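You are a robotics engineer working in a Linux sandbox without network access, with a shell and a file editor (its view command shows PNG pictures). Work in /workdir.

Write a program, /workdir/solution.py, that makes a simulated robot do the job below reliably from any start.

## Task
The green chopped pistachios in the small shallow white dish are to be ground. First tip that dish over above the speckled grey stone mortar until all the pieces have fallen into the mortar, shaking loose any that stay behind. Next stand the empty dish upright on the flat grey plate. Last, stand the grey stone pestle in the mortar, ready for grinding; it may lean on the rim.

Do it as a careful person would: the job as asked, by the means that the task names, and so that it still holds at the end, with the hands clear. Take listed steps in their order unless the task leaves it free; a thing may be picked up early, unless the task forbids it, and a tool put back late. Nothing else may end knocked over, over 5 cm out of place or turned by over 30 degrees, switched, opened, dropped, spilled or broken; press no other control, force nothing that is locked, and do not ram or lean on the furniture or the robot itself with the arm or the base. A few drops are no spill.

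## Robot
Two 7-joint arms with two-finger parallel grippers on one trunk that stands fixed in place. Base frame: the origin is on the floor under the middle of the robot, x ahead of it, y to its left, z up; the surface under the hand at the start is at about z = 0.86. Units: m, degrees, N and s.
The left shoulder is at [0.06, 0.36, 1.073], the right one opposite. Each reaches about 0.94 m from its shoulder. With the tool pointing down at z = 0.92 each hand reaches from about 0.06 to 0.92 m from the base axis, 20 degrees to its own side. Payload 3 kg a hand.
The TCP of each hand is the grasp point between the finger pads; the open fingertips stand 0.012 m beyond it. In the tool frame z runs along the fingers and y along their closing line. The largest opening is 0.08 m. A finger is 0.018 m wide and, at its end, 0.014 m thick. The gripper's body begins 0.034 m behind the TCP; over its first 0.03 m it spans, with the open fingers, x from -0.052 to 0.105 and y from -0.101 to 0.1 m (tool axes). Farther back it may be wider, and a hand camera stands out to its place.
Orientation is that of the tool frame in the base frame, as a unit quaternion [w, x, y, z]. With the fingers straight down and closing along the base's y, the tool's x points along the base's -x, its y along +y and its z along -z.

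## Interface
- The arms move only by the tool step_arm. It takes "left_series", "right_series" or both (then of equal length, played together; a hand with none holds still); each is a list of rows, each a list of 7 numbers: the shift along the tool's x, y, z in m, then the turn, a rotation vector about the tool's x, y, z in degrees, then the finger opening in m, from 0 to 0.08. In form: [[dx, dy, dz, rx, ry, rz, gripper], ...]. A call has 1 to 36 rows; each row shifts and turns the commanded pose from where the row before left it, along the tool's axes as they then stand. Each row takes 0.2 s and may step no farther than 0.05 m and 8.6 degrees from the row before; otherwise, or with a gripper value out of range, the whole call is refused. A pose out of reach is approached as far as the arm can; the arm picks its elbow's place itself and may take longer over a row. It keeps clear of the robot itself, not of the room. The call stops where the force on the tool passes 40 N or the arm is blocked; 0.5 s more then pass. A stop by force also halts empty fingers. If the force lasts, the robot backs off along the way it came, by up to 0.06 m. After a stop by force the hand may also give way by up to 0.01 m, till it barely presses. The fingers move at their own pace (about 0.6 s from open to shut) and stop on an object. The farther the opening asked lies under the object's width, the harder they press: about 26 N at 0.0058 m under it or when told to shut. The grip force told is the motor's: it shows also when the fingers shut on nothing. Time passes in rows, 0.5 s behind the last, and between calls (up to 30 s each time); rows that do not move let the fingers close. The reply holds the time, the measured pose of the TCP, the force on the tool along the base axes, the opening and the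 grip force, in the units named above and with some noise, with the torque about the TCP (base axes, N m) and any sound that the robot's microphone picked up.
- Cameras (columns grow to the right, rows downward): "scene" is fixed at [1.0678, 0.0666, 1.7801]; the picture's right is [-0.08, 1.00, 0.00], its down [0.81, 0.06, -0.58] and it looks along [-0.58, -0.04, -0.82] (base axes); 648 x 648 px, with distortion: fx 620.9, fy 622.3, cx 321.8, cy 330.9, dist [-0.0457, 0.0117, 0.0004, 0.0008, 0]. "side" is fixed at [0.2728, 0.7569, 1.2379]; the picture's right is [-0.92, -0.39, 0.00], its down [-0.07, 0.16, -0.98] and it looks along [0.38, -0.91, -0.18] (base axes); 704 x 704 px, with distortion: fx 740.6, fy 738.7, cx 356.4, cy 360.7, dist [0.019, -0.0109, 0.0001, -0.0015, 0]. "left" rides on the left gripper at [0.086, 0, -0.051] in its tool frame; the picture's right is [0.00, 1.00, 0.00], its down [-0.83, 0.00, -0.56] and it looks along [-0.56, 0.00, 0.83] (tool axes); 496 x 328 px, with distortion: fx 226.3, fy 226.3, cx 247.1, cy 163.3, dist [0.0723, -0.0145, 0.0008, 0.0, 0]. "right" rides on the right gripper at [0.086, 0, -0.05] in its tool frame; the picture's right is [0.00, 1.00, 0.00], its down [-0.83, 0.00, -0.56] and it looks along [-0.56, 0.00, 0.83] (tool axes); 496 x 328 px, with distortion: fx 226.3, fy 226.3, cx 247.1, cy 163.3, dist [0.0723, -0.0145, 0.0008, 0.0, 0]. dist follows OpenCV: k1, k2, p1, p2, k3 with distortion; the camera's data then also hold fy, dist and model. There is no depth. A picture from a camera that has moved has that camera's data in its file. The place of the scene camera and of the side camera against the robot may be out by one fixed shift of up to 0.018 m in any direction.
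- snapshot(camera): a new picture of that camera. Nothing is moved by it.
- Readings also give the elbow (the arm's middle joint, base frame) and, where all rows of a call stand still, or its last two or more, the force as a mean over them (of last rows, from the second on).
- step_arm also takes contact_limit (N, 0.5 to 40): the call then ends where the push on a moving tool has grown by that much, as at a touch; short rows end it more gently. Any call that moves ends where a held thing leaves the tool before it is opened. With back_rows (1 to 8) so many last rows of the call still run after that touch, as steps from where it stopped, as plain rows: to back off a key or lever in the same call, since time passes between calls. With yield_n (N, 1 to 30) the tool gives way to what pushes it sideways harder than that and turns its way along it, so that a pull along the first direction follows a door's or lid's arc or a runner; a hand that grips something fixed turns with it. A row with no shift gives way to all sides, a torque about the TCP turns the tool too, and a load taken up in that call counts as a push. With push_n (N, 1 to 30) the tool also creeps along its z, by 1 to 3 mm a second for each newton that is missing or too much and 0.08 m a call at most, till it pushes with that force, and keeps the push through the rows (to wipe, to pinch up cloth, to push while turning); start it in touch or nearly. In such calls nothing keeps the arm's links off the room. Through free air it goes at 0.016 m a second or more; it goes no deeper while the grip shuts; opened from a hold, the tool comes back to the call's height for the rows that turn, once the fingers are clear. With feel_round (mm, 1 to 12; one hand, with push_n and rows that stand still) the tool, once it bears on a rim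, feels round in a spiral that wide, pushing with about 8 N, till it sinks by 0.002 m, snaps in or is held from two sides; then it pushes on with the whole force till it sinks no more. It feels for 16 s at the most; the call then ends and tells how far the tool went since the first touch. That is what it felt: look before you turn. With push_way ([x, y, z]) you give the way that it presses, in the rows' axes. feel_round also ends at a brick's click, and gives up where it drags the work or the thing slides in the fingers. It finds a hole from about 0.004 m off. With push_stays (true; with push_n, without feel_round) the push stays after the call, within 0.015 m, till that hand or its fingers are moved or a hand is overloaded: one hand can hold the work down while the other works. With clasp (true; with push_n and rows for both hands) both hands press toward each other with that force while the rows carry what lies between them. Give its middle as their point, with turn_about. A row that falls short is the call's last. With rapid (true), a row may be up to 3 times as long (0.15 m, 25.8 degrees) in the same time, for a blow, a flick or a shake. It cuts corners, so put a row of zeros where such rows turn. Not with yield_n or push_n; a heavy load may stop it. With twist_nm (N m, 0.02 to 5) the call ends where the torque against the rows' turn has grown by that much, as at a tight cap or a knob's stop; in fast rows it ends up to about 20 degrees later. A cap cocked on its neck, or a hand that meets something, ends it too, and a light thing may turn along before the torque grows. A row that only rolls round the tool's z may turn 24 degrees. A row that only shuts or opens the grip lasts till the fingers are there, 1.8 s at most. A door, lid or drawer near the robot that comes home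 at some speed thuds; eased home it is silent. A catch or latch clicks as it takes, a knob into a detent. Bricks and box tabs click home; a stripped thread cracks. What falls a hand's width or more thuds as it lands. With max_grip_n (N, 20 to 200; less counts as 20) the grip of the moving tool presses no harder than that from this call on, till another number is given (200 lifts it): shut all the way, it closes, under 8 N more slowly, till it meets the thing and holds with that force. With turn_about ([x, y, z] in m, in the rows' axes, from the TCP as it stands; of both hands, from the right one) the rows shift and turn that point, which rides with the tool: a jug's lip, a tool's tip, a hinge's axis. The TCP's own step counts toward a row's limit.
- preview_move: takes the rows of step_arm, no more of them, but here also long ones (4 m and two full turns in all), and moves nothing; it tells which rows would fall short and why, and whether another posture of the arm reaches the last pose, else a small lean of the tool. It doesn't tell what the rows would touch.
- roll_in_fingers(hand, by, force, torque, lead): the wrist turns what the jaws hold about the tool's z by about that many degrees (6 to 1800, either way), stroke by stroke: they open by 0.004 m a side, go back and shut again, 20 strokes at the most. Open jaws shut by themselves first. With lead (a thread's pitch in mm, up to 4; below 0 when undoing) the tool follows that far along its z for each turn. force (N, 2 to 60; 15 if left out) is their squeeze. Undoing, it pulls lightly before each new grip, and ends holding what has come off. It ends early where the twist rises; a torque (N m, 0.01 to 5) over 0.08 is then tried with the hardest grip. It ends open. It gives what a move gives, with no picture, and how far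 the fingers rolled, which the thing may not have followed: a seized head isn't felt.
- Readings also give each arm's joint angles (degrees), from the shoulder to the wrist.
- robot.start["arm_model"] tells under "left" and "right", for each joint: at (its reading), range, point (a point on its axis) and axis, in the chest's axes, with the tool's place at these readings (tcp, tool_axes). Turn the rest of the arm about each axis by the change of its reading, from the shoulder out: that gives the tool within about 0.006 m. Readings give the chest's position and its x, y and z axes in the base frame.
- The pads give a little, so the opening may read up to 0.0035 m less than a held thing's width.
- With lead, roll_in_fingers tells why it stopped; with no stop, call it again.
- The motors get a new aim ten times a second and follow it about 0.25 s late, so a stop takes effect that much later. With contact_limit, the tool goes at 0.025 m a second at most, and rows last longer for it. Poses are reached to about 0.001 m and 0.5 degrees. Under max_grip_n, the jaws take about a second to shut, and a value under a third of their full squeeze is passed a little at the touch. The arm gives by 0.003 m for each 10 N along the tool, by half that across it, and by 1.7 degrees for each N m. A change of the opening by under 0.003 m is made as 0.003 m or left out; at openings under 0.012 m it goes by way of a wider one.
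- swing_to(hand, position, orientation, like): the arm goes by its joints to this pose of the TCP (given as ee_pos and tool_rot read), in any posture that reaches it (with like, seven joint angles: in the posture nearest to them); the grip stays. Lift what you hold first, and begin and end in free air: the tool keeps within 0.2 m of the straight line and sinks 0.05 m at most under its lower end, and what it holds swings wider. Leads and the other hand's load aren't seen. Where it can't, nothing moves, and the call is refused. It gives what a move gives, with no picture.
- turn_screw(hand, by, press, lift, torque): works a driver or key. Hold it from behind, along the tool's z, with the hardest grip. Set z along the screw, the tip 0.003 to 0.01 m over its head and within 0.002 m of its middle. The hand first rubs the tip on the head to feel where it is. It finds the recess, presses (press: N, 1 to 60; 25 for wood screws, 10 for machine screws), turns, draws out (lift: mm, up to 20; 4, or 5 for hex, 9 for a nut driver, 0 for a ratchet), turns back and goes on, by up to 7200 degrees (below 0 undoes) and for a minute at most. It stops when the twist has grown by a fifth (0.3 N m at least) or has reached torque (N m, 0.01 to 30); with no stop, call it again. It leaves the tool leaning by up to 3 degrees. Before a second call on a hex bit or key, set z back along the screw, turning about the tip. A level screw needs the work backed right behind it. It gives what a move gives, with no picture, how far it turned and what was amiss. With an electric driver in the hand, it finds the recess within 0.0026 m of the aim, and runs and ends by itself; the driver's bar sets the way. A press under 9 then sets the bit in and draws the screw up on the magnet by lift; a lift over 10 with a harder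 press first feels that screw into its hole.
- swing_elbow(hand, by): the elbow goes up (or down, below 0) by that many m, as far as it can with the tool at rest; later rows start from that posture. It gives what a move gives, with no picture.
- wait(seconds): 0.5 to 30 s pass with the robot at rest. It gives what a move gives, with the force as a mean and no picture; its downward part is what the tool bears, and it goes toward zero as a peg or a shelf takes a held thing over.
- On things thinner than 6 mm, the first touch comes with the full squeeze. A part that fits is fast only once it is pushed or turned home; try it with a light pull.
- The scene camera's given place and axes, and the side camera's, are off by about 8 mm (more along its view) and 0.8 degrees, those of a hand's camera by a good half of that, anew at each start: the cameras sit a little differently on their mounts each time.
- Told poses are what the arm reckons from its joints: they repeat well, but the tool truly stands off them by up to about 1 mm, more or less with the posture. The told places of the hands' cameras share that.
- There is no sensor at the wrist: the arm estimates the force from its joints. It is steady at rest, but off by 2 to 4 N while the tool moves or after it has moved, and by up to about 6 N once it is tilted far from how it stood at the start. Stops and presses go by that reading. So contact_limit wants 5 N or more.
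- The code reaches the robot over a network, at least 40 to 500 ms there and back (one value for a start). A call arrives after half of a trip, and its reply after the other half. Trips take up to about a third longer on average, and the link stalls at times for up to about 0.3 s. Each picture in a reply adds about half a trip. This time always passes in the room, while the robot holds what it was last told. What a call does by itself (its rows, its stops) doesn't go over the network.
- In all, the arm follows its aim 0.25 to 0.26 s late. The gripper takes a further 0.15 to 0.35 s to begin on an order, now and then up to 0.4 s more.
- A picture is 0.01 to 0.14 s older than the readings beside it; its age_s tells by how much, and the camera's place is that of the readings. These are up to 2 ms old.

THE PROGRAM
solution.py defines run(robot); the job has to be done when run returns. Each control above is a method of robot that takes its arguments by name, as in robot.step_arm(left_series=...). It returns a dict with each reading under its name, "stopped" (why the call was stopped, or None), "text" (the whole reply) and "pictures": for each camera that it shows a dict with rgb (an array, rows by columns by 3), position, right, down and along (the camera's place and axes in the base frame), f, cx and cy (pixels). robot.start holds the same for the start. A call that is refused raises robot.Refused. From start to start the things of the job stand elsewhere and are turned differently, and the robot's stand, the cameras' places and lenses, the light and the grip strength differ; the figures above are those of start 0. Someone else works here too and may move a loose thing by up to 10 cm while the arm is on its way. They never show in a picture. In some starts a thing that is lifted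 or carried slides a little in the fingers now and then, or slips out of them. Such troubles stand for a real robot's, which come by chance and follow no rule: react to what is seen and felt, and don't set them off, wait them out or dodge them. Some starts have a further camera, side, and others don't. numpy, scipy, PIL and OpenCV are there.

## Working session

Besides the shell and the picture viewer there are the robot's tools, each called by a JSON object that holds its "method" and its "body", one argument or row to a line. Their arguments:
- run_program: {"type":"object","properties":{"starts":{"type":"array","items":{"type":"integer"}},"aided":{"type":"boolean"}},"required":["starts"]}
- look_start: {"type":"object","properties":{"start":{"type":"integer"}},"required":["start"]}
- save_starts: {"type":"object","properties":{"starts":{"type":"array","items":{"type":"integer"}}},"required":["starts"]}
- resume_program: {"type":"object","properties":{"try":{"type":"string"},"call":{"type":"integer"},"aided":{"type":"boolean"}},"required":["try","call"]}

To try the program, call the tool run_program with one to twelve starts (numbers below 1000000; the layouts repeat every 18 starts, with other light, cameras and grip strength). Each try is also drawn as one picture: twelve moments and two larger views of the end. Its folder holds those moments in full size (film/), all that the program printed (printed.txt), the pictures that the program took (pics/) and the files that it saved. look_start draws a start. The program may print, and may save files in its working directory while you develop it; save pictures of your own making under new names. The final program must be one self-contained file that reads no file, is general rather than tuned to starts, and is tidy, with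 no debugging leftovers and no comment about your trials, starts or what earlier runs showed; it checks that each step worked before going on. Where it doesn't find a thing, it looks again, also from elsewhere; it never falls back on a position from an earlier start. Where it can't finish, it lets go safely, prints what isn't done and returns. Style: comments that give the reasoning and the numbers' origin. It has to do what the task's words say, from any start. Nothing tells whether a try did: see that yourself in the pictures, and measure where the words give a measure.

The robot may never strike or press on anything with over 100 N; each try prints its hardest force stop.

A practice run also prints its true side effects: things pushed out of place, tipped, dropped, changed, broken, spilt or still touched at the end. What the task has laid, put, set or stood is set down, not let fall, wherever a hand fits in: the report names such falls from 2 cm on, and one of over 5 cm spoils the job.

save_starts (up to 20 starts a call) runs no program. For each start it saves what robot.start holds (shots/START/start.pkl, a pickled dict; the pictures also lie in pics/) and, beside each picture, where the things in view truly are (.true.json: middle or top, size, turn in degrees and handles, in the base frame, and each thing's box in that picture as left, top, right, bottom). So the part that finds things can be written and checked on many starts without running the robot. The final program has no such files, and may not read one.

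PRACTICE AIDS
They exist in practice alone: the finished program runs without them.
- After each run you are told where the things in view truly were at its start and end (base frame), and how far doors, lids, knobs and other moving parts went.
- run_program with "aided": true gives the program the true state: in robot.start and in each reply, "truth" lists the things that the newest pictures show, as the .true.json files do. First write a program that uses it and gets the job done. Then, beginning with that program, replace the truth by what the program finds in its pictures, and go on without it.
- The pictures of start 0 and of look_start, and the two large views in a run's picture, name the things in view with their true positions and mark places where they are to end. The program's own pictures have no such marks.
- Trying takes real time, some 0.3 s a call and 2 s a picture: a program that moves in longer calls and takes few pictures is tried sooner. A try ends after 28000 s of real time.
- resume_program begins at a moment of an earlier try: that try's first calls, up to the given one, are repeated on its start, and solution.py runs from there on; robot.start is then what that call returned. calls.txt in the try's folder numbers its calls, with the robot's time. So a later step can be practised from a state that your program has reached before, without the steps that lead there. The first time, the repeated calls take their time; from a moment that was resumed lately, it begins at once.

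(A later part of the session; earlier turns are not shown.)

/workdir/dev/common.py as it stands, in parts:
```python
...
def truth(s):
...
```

View /workdir/pics/prof.png

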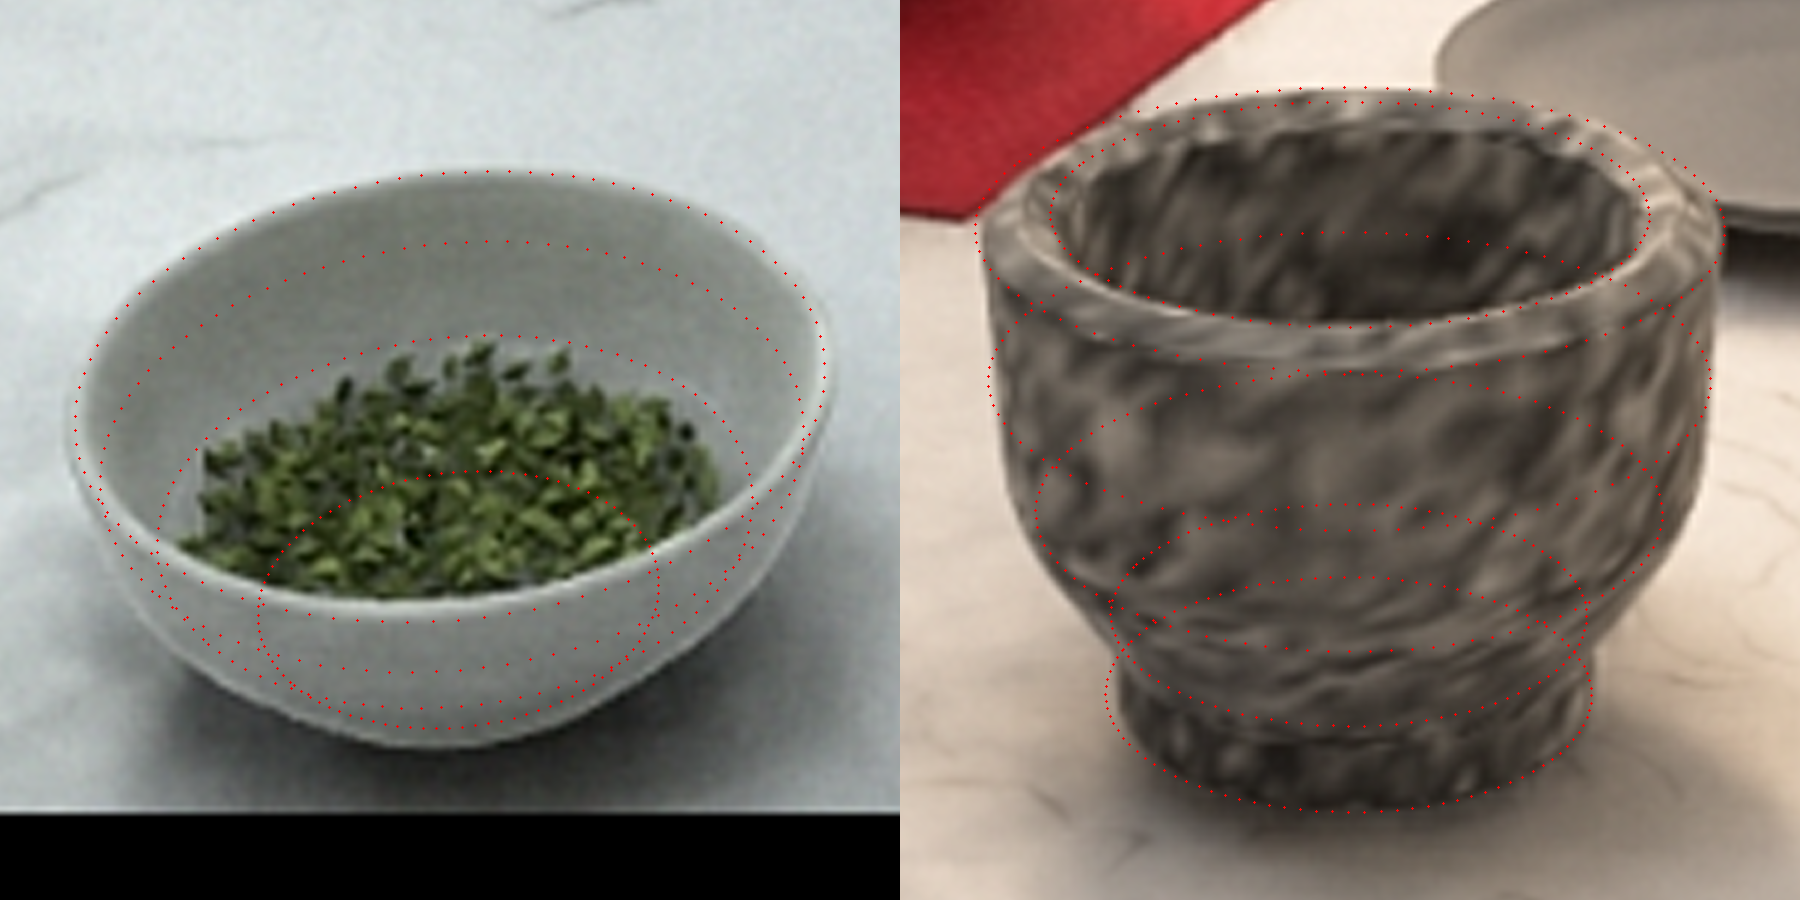

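```bash
cd /workdir; cat > dev/lib0.py <<'E'
import numpy as np, cv2, pickle
from scipy.spatial.transform import Rotation as Rot, Slerp
UP=np.array([0,0,1.])
def rot(axis,deg): 
    axis=np.asarray(axis,float); return Rot.from_rotvec(axis/np.linalg.norm(axis)*np.radians(deg)).as_matrix()
def quat2R(q): return Rot.from_quat([q[1],q[2],q[3],q[0]]).as_matrix()
def R2quat(R):
    q=Rot.from_matrix(R).as_quat(); return [float(q[3]),float(q[0]),float(q[1]),float(q[2])]
DOWN=np.diag([-1.,1,-1])
class Bot:
    def __init__(s,robot):
        s.r=robot; s.last=robot.start; s.grip={h:robot.start[h+'_width'] for h in('left','right')}; s.truth={}; s.log=[]; s.take(robot.start)
    def take(s,rep):
        if 'left_ee_pos' in rep: s.last=rep
        for t in rep.get('truth',[]) or []:
            if 'centre' in t: s.truth['dish' if 'dish' in t['name'] else t['name'].split()[-1]]=t
        return rep
    def pose(s,h): return np.array(s.last[h+'_ee_pos']),quat2R(s.last[h+'_tool_rot'])
    def rows(s,h,poses,grip):
        p,R=s.pose(h); out=[]
        for p1,R1 in poses:
            out.append([*map(float,R.T@(p1-p)),*map(float,np.degrees(Rot.from_matrix(R.T@R1).as_rotvec())),float(grip)]); p,R=p1,R1
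        return out
    def line(s,a,b,dp=.04,da=7):
        (p0,R0),(p1,R1)=a,b; rv=Rot.from_matrix(R0.T@R1).as_rotvec()
        n=int(max(1,np.ceil(np.linalg.norm(p1-p0)/dp),np.ceil(np.degrees(np.linalg.norm(rv))/da)))
        return [(p0+(p1-p0)*t,R0@Rot.from_rotvec(rv*t).as_matrix()) for t in np.arange(1,n+1)/n]
    def play(s,h,poses,grip=None,**kw):
        if grip is not None: s.grip[h]=min(grip,.08)
        for i in range(0,len(poses),36):
            rep=s.take(s.r.step_arm(**{h+'_series':s.rows(h,poses[i:i+36],min(s.grip[h],.08))},**kw))
            p,R=s.pose(h); pe,Re=poses[min(i+35,len(poses)-1)]
            print(f"t={rep['t']} {h} p={p} err={np.round((p-pe)*1000,1)} a={np.degrees(Rot.from_matrix(R.T@Re).magnitude()):.1f} w={rep[h+'_width']} gf={rep[h+'_grip_force']} F={rep[h+'_force']} q={rep[h+'_joint angles']} stop={rep['stopped']} pics={list(rep.get('pictures',{}))}")
            if rep['stopped']: print(rep['text']); break
        return rep
    def go(s,h,*wps,grip=None,dp=.04,da=7,**kw):
        a=s.pose(h); P=[]
        for b in wps: b=(np.array(b[0],float),b[1]); P+=s.line(a,b,dp,da); a=b
        return s.play(h,P,grip,**kw)
    def snap(s,c,tag=''):
        rep=s.take(s.r.snapshot(camera=c)); s.log.append((tag,c,rep['pictures'][c],dict(s.truth),s.pose('left'),s.pose('right'))); return rep
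    def save(s): pickle.dump(s.log,open('log.pkl','wb'))
E
cat > dev/e1.py <<'E'
def run(robot):
    b=Bot(robot); T=dict(b.truth)
    d=np.array(T['dish']['centre']); m=np.array(T['mortar']['centre']); pl=np.array(T['plate']['centre'])
    b.go('right',([.42,-.42,1.25],DOWN))
    print(b.last['text'],list(b.last))
    # dish toward +u of the grip
    u=np.array([1.,-.45,0]);u/=np.linalg.norm(u); v=np.cross(UP,u)
    # tool y = -u : x = y cross z
    y=-u; z=-UP; R0=np.c_[np.cross(y,z),y,z]
    print('x axis',R0[:,0])
    R=rot(np.cross(UP,-u),15)@R0
    tcp=np.array([d[0],d[1],.887])-u*.0405
    b.go('left',(tcp-R[:,2]*.12,R),grip=.028)
    rep=b.snap('left','above'); print(rep['text'],list(rep))
    b.go('left',(tcp-R[:,2]*.03,R)); b.snap('left','near')
    b.go('left',(tcp,R),dp=.008,contact_limit=8)
    b.play('left',[b.pose('left')],grip=0); b.snap('left','grip'); b.snap('side'); print(b.truth['dish'])
    b.go('left',(tcp+UP*.04,R),dp=.01); b.snap('left','lift'); b.snap('side');print(b.truth['dish'])
    b.go('left',(tcp+UP*.15,R),dp=.02)
    pd=-R0[:,0]  # pour away from camera
    ax=np.cross(UP,pd)
    lip0=np.array([d[0],d[1],.89])+pd*.0425
    def at(th,lip):
        Q=rot(ax,th); return lip+Q@(tcp-lip0),Q@R
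    L=np.array([m[0],m[1],1.0])
    b.go('left',at(0,L+UP*.03),dp=.025)
    for th in (30,50,65,80,90,100):
        b.play('left',[at(t,L) for t in np.arange(b.th if hasattr(b,'th') else 0,th+1,5)]); b.th=th
        b.snap('left',f'th{th}'); b.snap('side'); print(th,b.truth['dish'],b.last['text'].split('\n')[-1])
    for th in (110,120):
        L=L+UP*.02
        b.go('left',at(th,L),dp=.01,da=5)
        b.snap('left',f'th{th}'); b.snap('side'); print(th,b.truth['dish'])
    b.go('left',at(60,L),at(0,L+UP*.02)); b.snap('scene'); b.snap('left'); print(b.truth)
    b.save()
E
cat dev/lib0.py dev/e1.py > solution.py
```

```text
(no output)
```

{"method": "run_program", "body": {
  "starts": [0],
  "aided": true
}}

```text
start 0: the program ran to its end; ended at 50 s after 41 calls; force stops 0; side effects: pistachio dish is still touched; picture: runs/002_start0/film.png
truly, at the start (base frame, m): dish of chopped pistachios middle [0.782, 0.055, 0.875], turned 9.0 degrees; mortar middle [0.546, 0.083, 0.905], turned 17.0 degrees; side plate middle [0.545, -0.225, 0.87], turned 159.0 degrees; pestle middle [0.776, 0.217, 0.879], turned 166.0 degrees; mortar top [0.546, 0.083, 0.884], turned 17.0 degrees
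truly, at the end (base frame, m): dish of chopped pistachios middle [0.529, 0.045, 1.039], turned 15.0 degrees; mortar middle [0.546, 0.083, 0.905], turned 17.0 degrees; side plate middle [0.545, -0.225, 0.87], turned 159.0 degrees; pestle middle [0.776, 0.217, 0.879], turned 166.0 degrees; mortar top [0.546, 0.083, 0.884], turned 17.0 degrees; utensil drawer middle [0.663, 0.01, 0.742], slid to 0.0 (shut 0.0, open 0.34); pinch bowl middle [0.863, -0.061, 0.881], turned -90.0 degrees
truly, parts that move: utensil drawer slides from 0 (shut) to 340 (open) mm: 0 at the start, 0 to 0 on the way, 0 at the end; kitchen scale tare button slides from 0 (shut) to 2 (open) mm: -0 at the start, -0 to -0 on the way, -0 at the end
aw': -38.0, 'tilt': 107, 'foot_top_z': [1.004, 1.126]}
t=43.1 left p=[0.5169 0.1167 1.0783] err=[ 0.2  0.1 -0. ] a=0.5 w=0.0024 gf=26.1 F=[0.0, 1.2, -2.4] q=[8.7, 19.5, -6.0, 132.6, 102.7, 118.6, 40.6] stop=None pics=[]
120 {'name': 'dish of chopped pistachios', 'centre': [0.548, 0.086, 1.086], 'size': [0.085, 0.083, 0.03], 'yaw': -44.0, 'tilt': 116, 'foot_top_z': [1.026, 1.145]}
t=48.9 left p=[0.4919 0.0611 1.0572] err=[0.3 0.2 0.2] a=0.5 w=0.0024 gf=26.0 F=[2.2, 1.3, -1.1] q=[15.0, -10.0, 19.9, 136.2, 0.7, 38.2, 100.0] stop=None pics=[]
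{'dish': {'name': 'dish of chopped pistachios', 'centre': [0.529, 0.045, 1.039], 'size': [0.085, 0.083, 0.03], 'yaw': 15.0, 'tilt': 4, 'foot_top_z': [1.02, 1.058]}, 'mortar': {'name': 'mortar', 'centre': [0.546, 0.083, 0.905], 'size': [0.13, 0.127, 0.09], 'yaw': 17.0, 'tilt': 0, 'foot_top_z': [0.86, 0.95]}, 'plate': {'name': 'side plate', 'centre': [0.545, -0.225, 0.87], 'size': [0.2, 0.197, 0.02], 'yaw': 159.0, 'tilt': 0, 'foot_top_z': [0.86, 0.88]}, 'pestle': {'name': 'pestle', 'centre': [0.776, 0.217, 0.879], 'size': [0.151, 0.039, 0.039], 'yaw': 166.0, 'tilt': 0, 'foot_top_z': [0.86, 0.899], 'handles': [[0.805, 0.209, 0.876]]}, 'bowl': {'name': 'pinch bowl', 'centre': [0.863, -0.061, 0.881], 'size': [0.064, 0.063, 0.042], 'yaw': -90.0, 'tilt': 0, 'foot_top_z': [0.86, 0.902]}, 'semolina': {'name': 'ramekin of semolina', 'centre': [0.92, 0.16, 0.883], 'size': [0.09, 0.088, 0.046], 'yaw': -90.0, 'tilt': 0, 'foot_top_z': [0.86, 0.906]}, 'drawer': {'name': 'utensil drawer', 'centre': [0.663, 0.01, 0.742], 'handles': [[0.45, 0.01, 0.76]], 'moves': 'slides', 'axis': [-1.0, 0.0, 0.0], 'now': 0.0, 'shut_open': [0.0, 0.34]}, 'ramekin': {'name': 'fluted ramekin', 'centre': [0.937, -0.03, 0.879], 'size': [0.066, 0.065, 0.038], 'yaw': -90.0, 'tilt': 0, 'foot_top_z': [0.86, 0.898]}, 'flour': {'name': 'ramekin of gram flour', 'centre': [1.04, 0.17, 0.883], 'size': [0.09, 0.088, 0.046], 'yaw': -90.0, 'tilt': 0, 'foot_top_z': [0.86, 0.906]}, 'button': {'name': 'kitchen scale tare button', 'centre': [1.084, 0.295, 0.879], 'handles': [[1.084, 0.295, 0.881]], 'moves': 'slides', 'axis': [0.0, 0.0, -1.0], 'now': -0.0, 'shut_open': [0.0, 0.002]}, 'mat': {'name': 'place mat', 'centre': [0.96, -0.266, 0.861], 'corners': [[1.2, -0.433, 0.862], [1.2, -0.1, 0.862], [0.72, -0.1, 0.862], [0.72, -0.433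, 0.862]], 'top_z': 0.862, 'own_corners': [[0.72, -0.1, 0.862], [0.72, -0.433, 0.862], [1.2, -0.433, 0.862], [1.2, -0.1, 0.862]], 'lies_open': 1.0}}
```

```bash
cd /workdir; ls runs/002_start0 runs/002_start0/pics runs/002_start0/film; cut -c1-230 runs/002_start0/printed.txt | head -90
```

```text
runs/002_start0:
calls.txt
film
film.png
log.pkl
pics
printed.txt
solution.py

runs/002_start0/film:
00_0s.png
01_5s.png
02_11s.png
03_18s.png
04_23s.png
05_30s.png
06_30s.png
07_35s.png
08_41s.png
09_49s.png
10_49s.png
11_50s.png

runs/002_start0/pics:
000_left.json
000_left.png
000_right.json
000_right.png
000_scene.json
000_scene.png
000_side.json
000_side.png
004_left.json
004_left.png
006_left.json
006_left.png
010_left.json
010_left.png
011_side.json
011_side.png
013_left.json
013_left.png
014_side.json
014_side.png
020_left.json
020_left.png
021_side.json
021_side.png
023_left.json
023_left.png
024_side.json
024_side.png
027_left.json
027_left.png
028_side.json
028_side.png
030_left.json
030_left.png
031_side.json
031_side.png
034_left.json
034_left.png
035_side.json
035_side.png
037_left.json
037_left.png
038_side.json
038_side.png
041_left.json
041_left.png
042_side.json
042_side.png
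044_left.json
044_left.png
045_side.json
045_side.png
048_scene.json
048_scene.png
049_left.json
049_left.png
t=2.1 right p=[ 0.4193 -0.4198  1.2494] err=[-0.7  0.2 -0.6] a=0.2 w=0.0799 gf=0.1 F=[2.7, -0.3, 0.5] q=[1.3, -34.5, -7.6, 125.1, -4.2, 89.3, -5.0] stop=None pics=[]
t: 2.1
left_ee_pos: [0.556, 0.3224, 1.2236]
left_tool_rot: [0.001, 0.0, 1.0, 0.0]
left_force: [2.3, 1.2, -0.8]
left_wrist_torque: [-0.05, 0.19, -0.14]
left_width: 0.0799
left_grip_force: 0.1
left_joint angles: [0.1, -11.6, 3.8, 109.1, 0.8, 82.4, 3.7]
left_elbow: [0.0771, 0.355, 1.399]
right_ee_pos: [0.4193, -0.4198, 1.2494]
right_tool_rot: [-0.001, 0.0, 1.0, 0.001]
right_force: [2.7, -0.3, 0.5]
right_wrist_torque: [0.2, 0.37, 0.12]
right_width: 0.0799
right_grip_force: 0.1
right_joint angles: [1.3, -34.5, -7.6, 125.1, -4.2, 89.3, -5.0]
right_elbow: [-0.0511, -0.373, 1.38]
right joints allow a turn about the tool's z of: [200.0, -270.0]
chest position: [-0.0, 0.0004, 1.0729]
chest axes: [[1.0, 0.0, 0.0], [0.0, 1.0, -0.0002], [0.0, 0.0002, 1.0]] ['stopped', 'text', 't', 'left_ee_pos', 'left_tool_rot', 'left_force', 'left_wrist_torque', 'left_width', 'left_grip_force', 'left_joint angles', 'left_elbow',
x axis [-0.41036468 -0.91192151  0.        ]
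t=5.1 left p=[0.7166 0.0846 1.0024] err=[-0.1  0.2 -0.5] a=0.4 w=0.0281 gf=0.2 F=[2.6, 3.2, 0.6] q=[15.5, 25.4, 8.2, 98.4, -4.9, 41.8, 91.6] stop=None pics=[]
taken ['stopped', 'text', 'taken', 'truth', 'pictures']
t=7.2 left p=[0.738  0.0735 0.9166] err=[ 0.  -1.3  0.6] a=0.3 w=0.0281 gf=0.0 F=[1.2, 2.4, -0.1] q=[16.7, 36.1, 7.0, 94.7, -5.7, 34.4, 91.8] stop=None pics=[]
t=9.9 left p=[0.7453 0.0724 0.8872] err=[0.2 0.8 0.2] a=0.3 w=0.0281 gf=0.0 F=[1.4, 2.0, -1.0] q=[17.1, 40.0, 6.4, 92.8, -5.9, 32.3, 91.8] stop=None pics=[]
t=11.4 left p=[0.7454 0.0725 0.887 ] err=[ 0.1  0.1 -0.2] a=0.4 w=0.0084 gf=26.6 F=[2.3, 1.7, 0.0] q=[17.4, 40.0, 6.1, 92.7, -6.2, 32.6, 92.1] stop=None pics=[]
{'name': 'dish of chopped pistachios', 'centre': [0.782, 0.056, 0.875], 'size': [0.085, 0.083, 0.03], 'yaw': 10.0, 'tilt': 1, 'foot_top_z': [0.859, 0.891]}
t=14.5 left p=[0.7445 0.0718 0.927 ] err=[-0.6  0.2  0. ] a=0.2 w=0.0081 gf=25.5 F=[2.5, 0.2, -2.0] q=[17.3, 36.3, 6.4, 92.4, -5.5, 36.6, 91.7] stop=None pics=[]
{'name': 'dish of chopped pistachios', 'centre': [0.782, 0.056, 0.912], 'size': [0.085, 0.083, 0.03], 'yaw': 12.0, 'tilt': 4, 'foot_top_z': [0.894, 0.931]}
t=17.9 left p=[0.7449 0.0718 1.0363] err=[-0.2  0.2 -0.7] a=0.4 w=0.0078 gf=25.9 F=[1.1, 0.5, 0.0] q=[17.0, 28.8, 7.0, 87.9, -3.5, 48.4, 90.4] stop=None pics=[]
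t=21.1 left p=[0.4919 0.0615 1.0267] err=[ 0.3  0.6 -0.3] a=0.2 w=0.0078 gf=25.6 F=[1.6, 1.1, -0.9] q=[23.3, -7.0, 11.7, 138.3, -2.6, 33.6, 103.0] stop=None pics=[]
t=23.4 left p=[0.4933 0.0638 1.019 ] err=[-0.  -0.9  0.3] a=0.4 w=0.0078 gf=26.0 F=[0.9, -0.3, -0.3] q=[26.5, -5.5, 3.2, 138.4, 48.3, 37.7, 62.6] stop=None pics=[]
30 {'name': 'dish of chopped pistachios', 'centre': [0.528, 0.042, 1.006], 'size': [0.085, 0.083, 0.03], 'yaw': 7.0, 'tilt': 29, 'foot_top_z': [0.964, 1.048]} chest axes: [[1.0, 0.0, 0.0], [0.0, 1.0, 0.0], [0.0, 0.0, 1.0]]
t=26.6 left p=[0.4978 0.0733 1.0305] err=[ 0.9  0.7 -0.1] a=0.4 w=0.0078 gf=25.8 F=[-0.1, 2.2, -1.0] q=[23.9, -3.5, -2.6, 136.3, 68.0, 54.3, 48.0] stop=None pics=[]
50 {'name': 'dish of chopped pistachios', 'centre': [0.531, 0.048, 1.021], 'size': [0.085, 0.083, 0.03], 'yaw': 0.0, 'tilt': 49, 'foot_top_z': [0.966, 1.075]} chest axes: [[1.0, 0.0, -0.0001], [0.0, 1.0, 0.0], [0.0001, 0.0, 1.0]]
t=29.5 left p=[0.5004 0.0803 1.0371] err=[-0.2 -0.5 -0.2] a=0.2 w=0.0078 gf=26.0 F=[1.9, 2.8, 1.1] q=[21.1, 0.0, -6.0, 135.2, 76.9, 68.2, 42.1] stop=None pics=[]
65 {'name': 'dish of chopped pistachios', 'centre': [0.532, 0.053, 1.031], 'size': [0.085, 0.083, 0.03], 'yaw': -9.0, 'tilt': 64, 'foot_top_z': [0.971, 1.09]} chest axes: [[1.0, 0.0, 0.0], [0.0, 1.0, 0.0001], [0.0, -0.0001, 1.0]]
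t=32.5 left p=[0.5048 0.0912 1.0417] err=[-0.   1.   0.4] a=0.3 w=0.0078 gf=26.2 F=[0.4, 0.8, -0.3] q=[17.7, 5.2, -8.4, 134.2, 84.4, 82.8, 38.2] stop=None pics=[]
80 {'name': 'dish of chopped pistachios', 'centre': [0.536, 0.062, 1.038], 'size': [0.085, 0.083, 0.03], 'yaw': -19.0, 'tilt': 79, 'foot_top_z': [0.978, 1.098]} chest axes: [[1.0, 0.0, 0.0], [0.0, 1.0, 0.0], [0.0, 0.0, 1.0]]
t=35.2 left p=[0.5079 0.0968 1.0423] err=[ 0.1 -0.1 -0.2] a=0.1 w=0.0024 gf=26.3 F=[-0.5, 1.7, 0.8] q=[15.4, 10.0, -8.9, 133.2, 88.8, 92.8, 36.9] stop=None pics=[]
90 {'name': 'dish of chopped pistachios', 'centre': [0.538, 0.064, 1.041], 'size': [0.085, 0.083, 0.03], 'yaw': -21.0, 'tilt': 87, 'foot_top_z': [0.981, 1.101]} chest axes: [[1.0, 0.0, 0.0001], [0.0, 1.0, 0.0], [-0.0001, 0.0, 1.0]
t=38.0 left p=[0.5112 0.1032 1.0426] err=[ 0.3 -0.5  0.2] a=0.3 w=0.0024 gf=26.1 F=[-0.3, 0.3, -0.3] q=[13.0, 15.0, -8.7, 132.3, 93.0, 102.4, 36.0] stop=None pics=[]
100 {'name': 'dish of chopped pistachios', 'centre': [0.541, 0.071, 1.044], 'size': [0.085, 0.083, 0.03], 'yaw': -30.0, 'tilt': 97, 'foot_top_z': [0.984, 1.105]} chest axes: [[1.0, 0.0, 0.0001], [0.0, 1.0, 0.0], [-0.0001, 0.0, 1.0
t=40.6 left p=[0.5135 0.1103 1.0605] err=[-0.4 -0.  -0.5] a=0.5 w=0.0024 gf=26.8 F=[-1.4, 1.1, -1.0] q=[10.7, 17.6, -7.7, 131.9, 96.9, 111.2, 38.4] stop=None pics=[]
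110 {'name': 'dish of chopped pistachios', 'centre': [0.543, 0.078, 1.065], 'size': [0.085, 0.083, 0.03], 'yaw': -38.0, 'tilt': 107, 'foot_top_z': [1.004, 1.126]}
t=43.1 left p=[0.5169 0.1167 1.0783] err=[ 0.2  0.1 -0. ] a=0.5 w=0.0024 gf=26.1 F=[0.0, 1.2, -2.4] q=[8.7, 19.5, -6.0, 132.6, 102.7, 118.6, 40.6] stop=None pics=[]
120 {'name': 'dish of chopped pistachios', 'centre': [0.548, 0.086, 1.086], 'size': [0.085, 0.083, 0.03], 'yaw': -44.0, 'tilt': 116, 'foot_top_z': [1.026, 1.145]}
t=48.9 left p=[0.4919 0.0611 1.0572] err=[0.3 0.2 0.2] a=0.5 w=0.0024 gf=26.0 F=[2.2, 1.3, -1.1] q=[15.0, -10.0, 19.9, 136.2, 0.7, 38.2, 100.0] stop=None pics=[]
{'dish': {'name': 'dish of chopped pistachios', 'centre': [0.529, 0.045, 1.039], 'size': [0.085, 0.083, 0.03], 'yaw': 15.0, 'tilt': 4, 'foot_top_z': [1.02, 1.058]}, 'mortar': {'name': 'mortar', 'centre': [0.546, 0.083, 0.905], 'si
```

View /workdir/runs/002_start0/film.png

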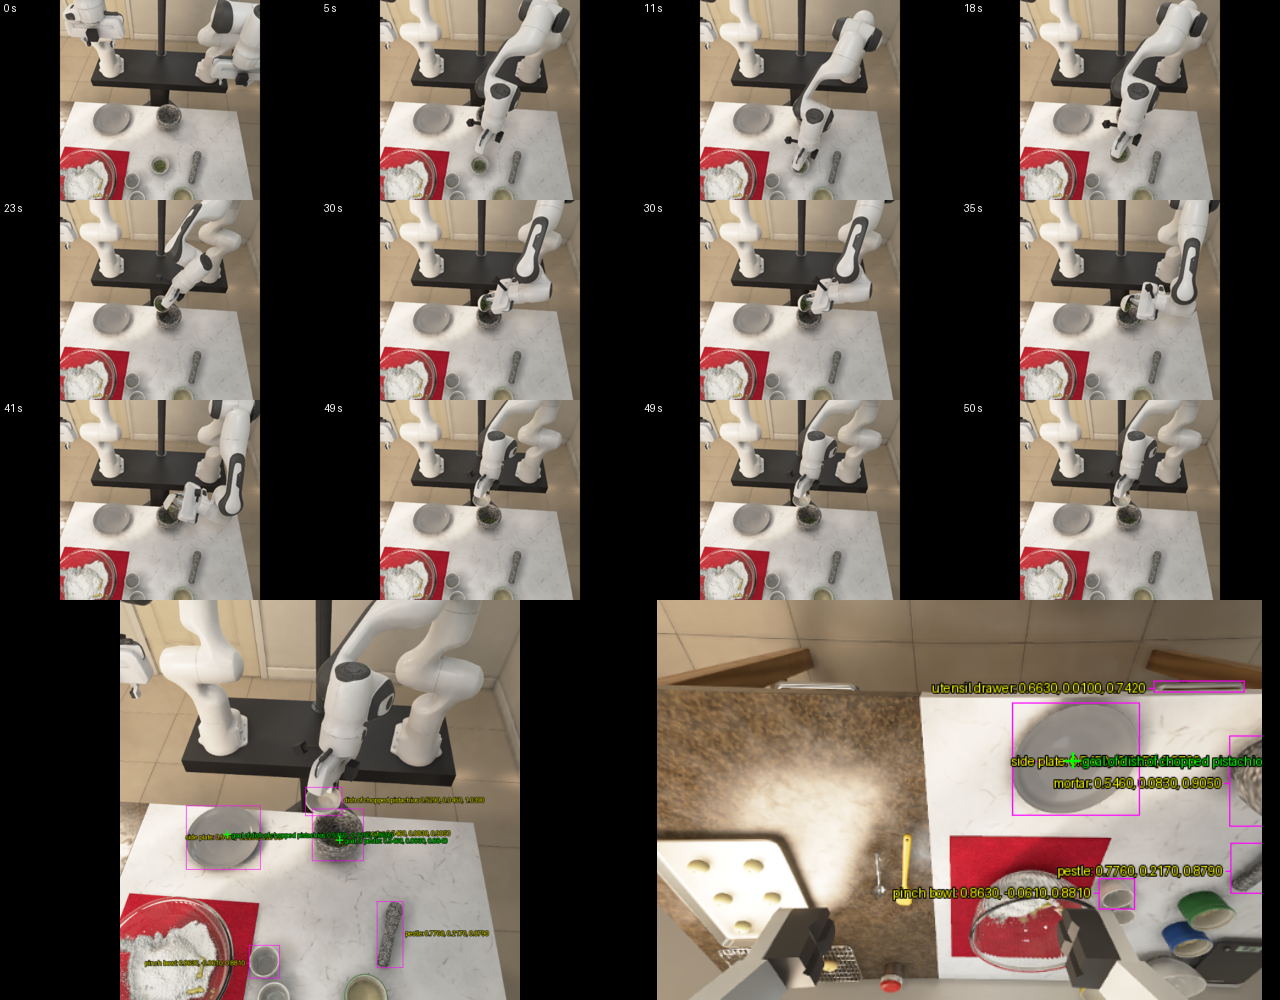

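```bash
cd /workdir; cat > dev/mont.py <<'E'
import sys,glob
from PIL import Image, ImageDraw
# mont.py out cols scale crop(or -) files...
out,cols,sc,crop=sys.argv[1],int(sys.argv[2]),float(sys.argv[3]),sys.argv[4]
ims=[]
for f in sys.argv[5:]:
    im=Image.open(f).convert('RGB')
    if crop!='-': im=im.crop(eval(crop))
    im=im.resize((int(im.width*sc),int(im.height*sc)),Image.BICUBIC); ImageDraw.Draw(im).text((3,3),'/'.join(f.split('/')[1::2])[:40],fill=(255,0,0)); ims.append(im)
W=max(i.width for i in ims);H=max(i.height for i in ims)
M=Image.new('RGB',(W*cols,H*((len(ims)+cols-1)//cols)))
for k,i in enumerate(ims): M.paste(i,((k%cols)*W,(k//cols)*H))
M.save(out)
E
R=runs/002_start0/pics; python3 dev/mont.py pics/a.png 4 1.5 "(20,60,330,328)" $(ls $R/*left.png | tail -n +2 | grep -v 044); python3 dev/mont.py pics/b.png 4 1.0 "(130,250,600,620)" $(ls $R/*side.png | tail -n +2| grep -v -e 014 -e 021)
```

```text
(no output)
```

View /workdir/pics/a.png

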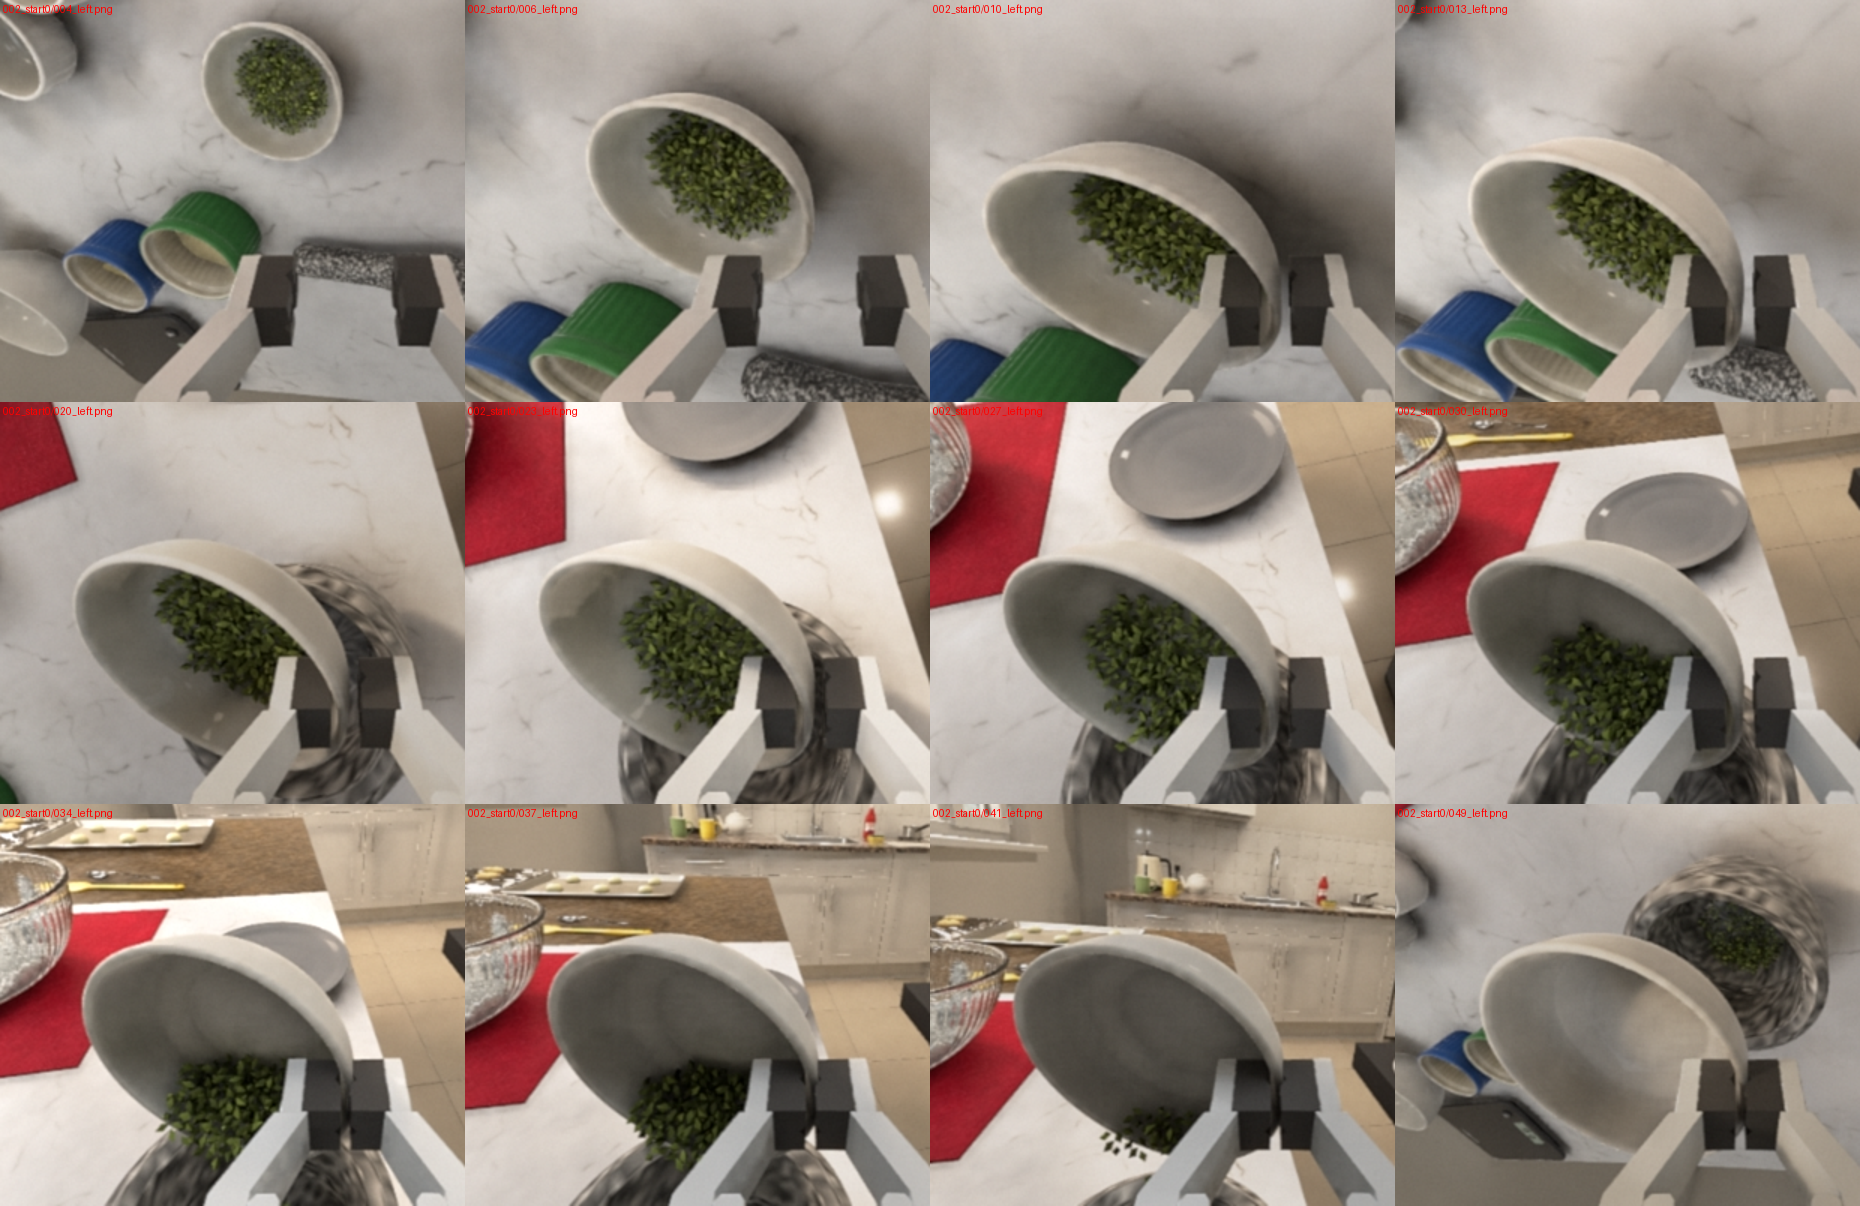

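View /workdir/pics/b.png

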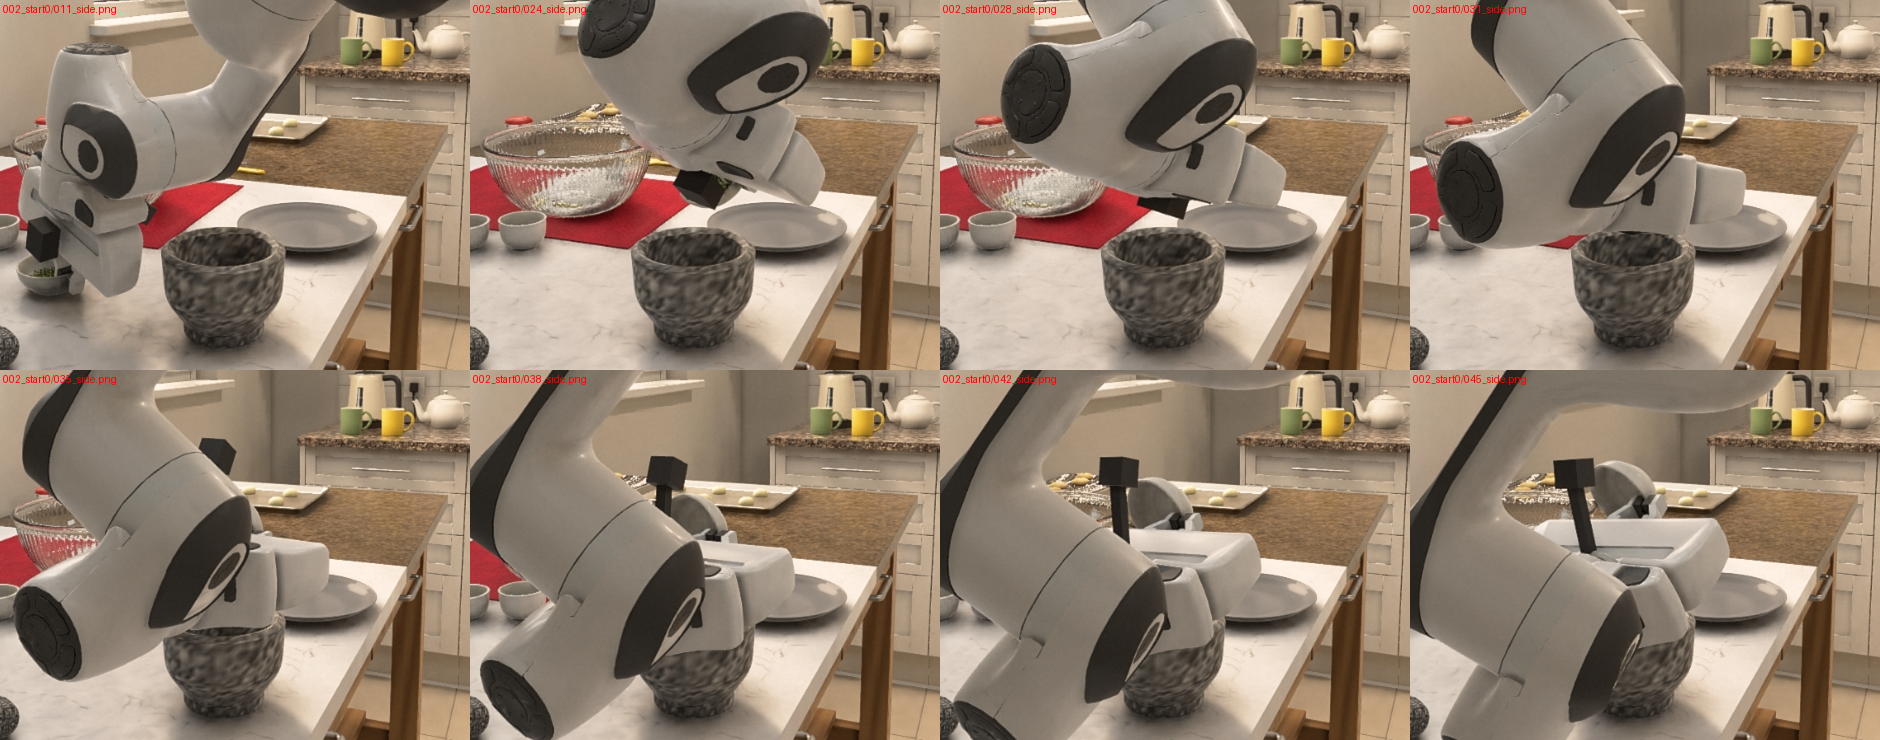

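```bash
cd /workdir; cat > dev/e2.py <<'E'
def run(robot):
    b=Bot(robot); T=dict(b.truth)
    m=np.array(T['mortar']['centre'])
    u=np.array([1.,-.45,0]);u/=np.linalg.norm(u)
    y=-u; z=-UP; R0=np.c_[np.cross(y,z),y,z]
    first=True
    for al,be,h in [(15,0,.890),(15,0,.893),(22,0,.890),(8,0,.890),(15,18,.891),(15,0,.887)]:
        d=np.array(b.truth['dish']['centre'])
        R=rot(np.cross(UP,-u),al)@R0@rot([0,1,0],-be)
        tcp=np.array([d[0],d[1],h])-u*(.041+(h-.889)*np.tan(np.radians(al)))
        if first: b.go('left',(tcp+UP*.12,R),grip=.02); first=False
        print('=====',al,be,h,R[:,0],R[:,2])
        b.go('left',(tcp+UP*.025,R),(tcp,R),dp=.01)
        b.play('left',[b.pose('left')],grip=0)
        b.go('left',(tcp+UP*.025,R),dp=.006); b.snap('left'); D=b.truth['dish']; print('##',np.round(np.array(D['centre'])-b.pose('left')[0]-(d-tcp),4),D['tilt'],D['yaw'])
        b.go('left',(tcp+UP*.002,R),dp=.006)
        b.play('left',[b.pose('left')],grip=.02)
        b.go('left',(tcp+UP*.03,R),dp=.01); b.snap('left'); print(b.truth['dish'])
    # pestle
    P=b.truth['pestle']; c=np.array(P['centre']); a=np.array(P['handles'][0])-c; a[2]=0; a/=np.linalg.norm(a)
    x=-a; z=-UP; R0=np.c_[x,np.cross(z,x),z]; R=rot(np.cross(UP,a),15)@R0
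    tcp=c+a*.035; tcp[2]=.879
    b.go('left',(b.pose('left')[0]+UP*.1,b.pose('left')[1]),(tcp+UP*.13,R),grip=.06); b.snap('left')
    b.go('left',(tcp+UP*.04,R)); b.snap('left')
    b.go('left',(tcp,R),dp=.01); b.play('left',[b.pose('left')],grip=0); b.snap('left');print(b.truth['pestle']); print(robot.wait(seconds=.5)['left_force'])
    b.go('left',(tcp+UP*.04,R),dp=.008); b.snap('left'); b.snap('side');print(b.truth['pestle']);print(robot.wait(seconds=.5)['left_force'])
    b.go('left',(tcp+UP*.18,R),dp=.02)
    bulb=c-a*.056
    Q=rot(np.cross(a,UP),56)
    for dz in (.10,.03):
        B=np.array([m[0],m[1],.9045+dz])
        b.go('left',(B+Q@(tcp-bulb),Q@R),dp=.02,da=5); b.snap('left'); b.snap('side');print(b.truth['pestle'])
    B=np.array([m[0],m[1],.9045-.01])
    b.go('left',(B+Q@(tcp-bulb),Q@R),dp=.004,contact_limit=6); b.snap('left'); b.snap('side');print(b.truth['pestle'],B+Q@(tcp-bulb))
    b.play('left',[b.pose('left')],grip=.05)
    p,R=b.pose('left'); b.go('left',(p-R[:,2]*.06,R),(p-R[:,2]*.06+UP*.1,R),dp=.015); b.snap('left'); b.snap('side');print(b.truth['pestle'])
    b.save()
E
sed -i 's/ pics={list(rep.get(.pictures.,{}))}//; s/if rep\[.stopped.\]: print(rep\[.text.\]); break/if rep["stopped"]: break/' dev/lib0.py; cat dev/lib0.py dev/e2.py > solution.py
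```

```text
(no output)
```

{"method": "run_program", "body": {
  "starts": [0],
  "aided": true
}}

```text
start 0: the program ran to its end; ended at 109 s after 75 calls; force stops 0; side effects: none; picture: runs/003_start0/film.png
truly, at the start (base frame, m): dish of chopped pistachios middle [0.782, 0.055, 0.875], turned 9.0 degrees; mortar middle [0.546, 0.083, 0.905], turned 17.0 degrees; side plate middle [0.545, -0.225, 0.87], turned 159.0 degrees; pestle middle [0.776, 0.217, 0.879], turned 166.0 degrees; mortar top [0.546, 0.083, 0.884], turned 17.0 degrees
truly, at the end (base frame, m): dish of chopped pistachios middle [0.775, 0.061, 0.875], turned 15.0 degrees; mortar middle [0.589, 0.142, 0.905], turned 17.0 degrees; side plate middle [0.545, -0.225, 0.87], turned 159.0 degrees; pestle middle [0.776, 0.217, 0.879], turned 166.0 degrees; mortar top [0.589, 0.142, 0.884], turned 17.0 degrees; utensil drawer middle [0.663, 0.01, 0.742], slid to 0.0 (shut 0.0, open 0.34); pinch bowl middle [0.863, -0.061, 0.881], turned -90.0 degrees; ramekin of semolina middle [0.92, 0.16, 0.883], turned -90.0 degrees
truly, parts that move: utensil drawer slides from 0 (shut) to 340 (open) mm: 0 at the start, 0 to 0 on the way, 0 at the end; kitchen scale tare button slides from 0 (shut) to 2 (open) mm: -0 at the start, -0 to -0 on the way, -0 at the end
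5.2] stop=None
t=81.0 left p=[0.7956 0.1895 0.9715] err=[-14.1 -18.2  92.5] a=12.7 w=0.0599 gf=0.0 F=[0.8, 1.0, -1.0] q=[9.4, 66.9, 11.5, 25.3, -8.0, 99.5, 11.2] stop=None
t=83.0 left p=[0.7956 0.1894 0.9716] err=[ 0.  -0.1  0.1] a=0.0 w=0.0 gf=20.8 F=[0.8, 1.0, -1.1] q=[9.5, 66.9, 11.5, 25.3, -8.0, 99.5, 11.2] stop=None
{'name': 'pestle', 'centre': [0.776, 0.217, 0.879], 'size': [0.151, 0.039, 0.039], 'yaw': 166.0, 'tilt': 0, 'foot_top_z': [0.86, 0.899], 'handles': [[0.805, 0.209, 0.876]]}
[0.9, 1.0, -1.1]
t=86.4 left p=[0.7954 0.1918 0.9655] err=[-14.3 -15.9  46.5] a=11.3 w=0.0 gf=20.7 F=[0.0, -0.2, 2.2] q=[9.2, 65.8, 10.7, 28.2, -7.4, 98.1, 9.7] stop=None
{'name': 'pestle', 'centre': [0.776, 0.217, 0.879], 'size': [0.151, 0.039, 0.039], 'yaw': 166.0, 'tilt': 0, 'foot_top_z': [0.86, 0.899], 'handles': [[0.805, 0.209, 0.876]]}
[0.0, -0.1, 2.3]
t=90.1 left p=[0.7952 0.1927 0.9684] err=[-14.5 -15.  -90.6] a=10.7 w=0.0 gf=20.1 F=[2.4, -0.2, 2.3] q=[9.2, 65.7, 10.6, 27.8, -7.5, 98.5, 9.1] stop=None
t=94.1 left p=[0.5953 0.0698 1.0792] err=[ 0.2  0.3 -0.7] a=0.3 w=0.0 gf=20.5 F=[1.2, 1.1, -0.2] q=[8.2, -1.1, 17.3, 132.6, -40.5, 10.2, 47.6] stop=None
{'name': 'pestle', 'centre': [0.776, 0.217, 0.879], 'size': [0.151, 0.039, 0.039], 'yaw': 166.0, 'tilt': 0, 'foot_top_z': [0.86, 0.899], 'handles': [[0.805, 0.209, 0.876]]}
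t=97.0 left p=[0.5942 0.0686 1.0112] err=[-0.9 -0.9  1.3] a=0.3 w=0.0 gf=20.3 F=[2.9, 2.1, 0.7] q=[9.5, 7.2, 13.2, 129.9, -71.2, 6.1, 75.5] stop=None
{'name': 'pestle', 'centre': [0.776, 0.217, 0.879], 'size': [0.151, 0.039, 0.039], 'yaw': 166.0, 'tilt': 0, 'foot_top_z': [0.86, 0.899], 'handles': [[0.805, 0.209, 0.876]]}
t=101.3 left p=[0.5957 0.0696 0.9692] err=[ 0.6  0.1 -0.7] a=0.3 w=0.0 gf=20.4 F=[3.1, 2.5, 1.3] q=[11.7, 12.8, 10.3, 126.3, -89.8, 5.7, 93.1] stop=None
{'name': 'pestle', 'centre': [0.776, 0.217, 0.879], 'size': [0.151, 0.039, 0.039], 'yaw': 166.0, 'tilt': 0, 'foot_top_z': [0.86, 0.899], 'handles': [[0.805, 0.209, 0.876]]} [0.59505426 0.06946779 0.96994242]
t=104.2 left p=[0.5957 0.0696 0.9692] err=[0. 0. 0.] a=0.2 w=0.0505 gf=0.0 F=[3.1, 2.6, 1.3] q=[11.7, 12.8, 10.3, 126.4, -89.7, 5.7, 93.0] stop=None
t=107.3 left p=[0.5577 0.0802 1.1142] err=[ 0.   0.  -0.2] a=0.1 w=0.0505 gf=0.1 F=[2.4, 1.6, -0.5] q=[19.5, -10.7, 7.9, 138.8, -29.9, 13.1, 39.3] stop=None
{'name': 'pestle', 'centre': [0.776, 0.217, 0.879], 'size': [0.151, 0.039, 0.039], 'yaw': 166.0, 'tilt': 0, 'foot_top_z': [0.86, 0.899], 'handles': [[0.805, 0.209, 0.876]]}
```

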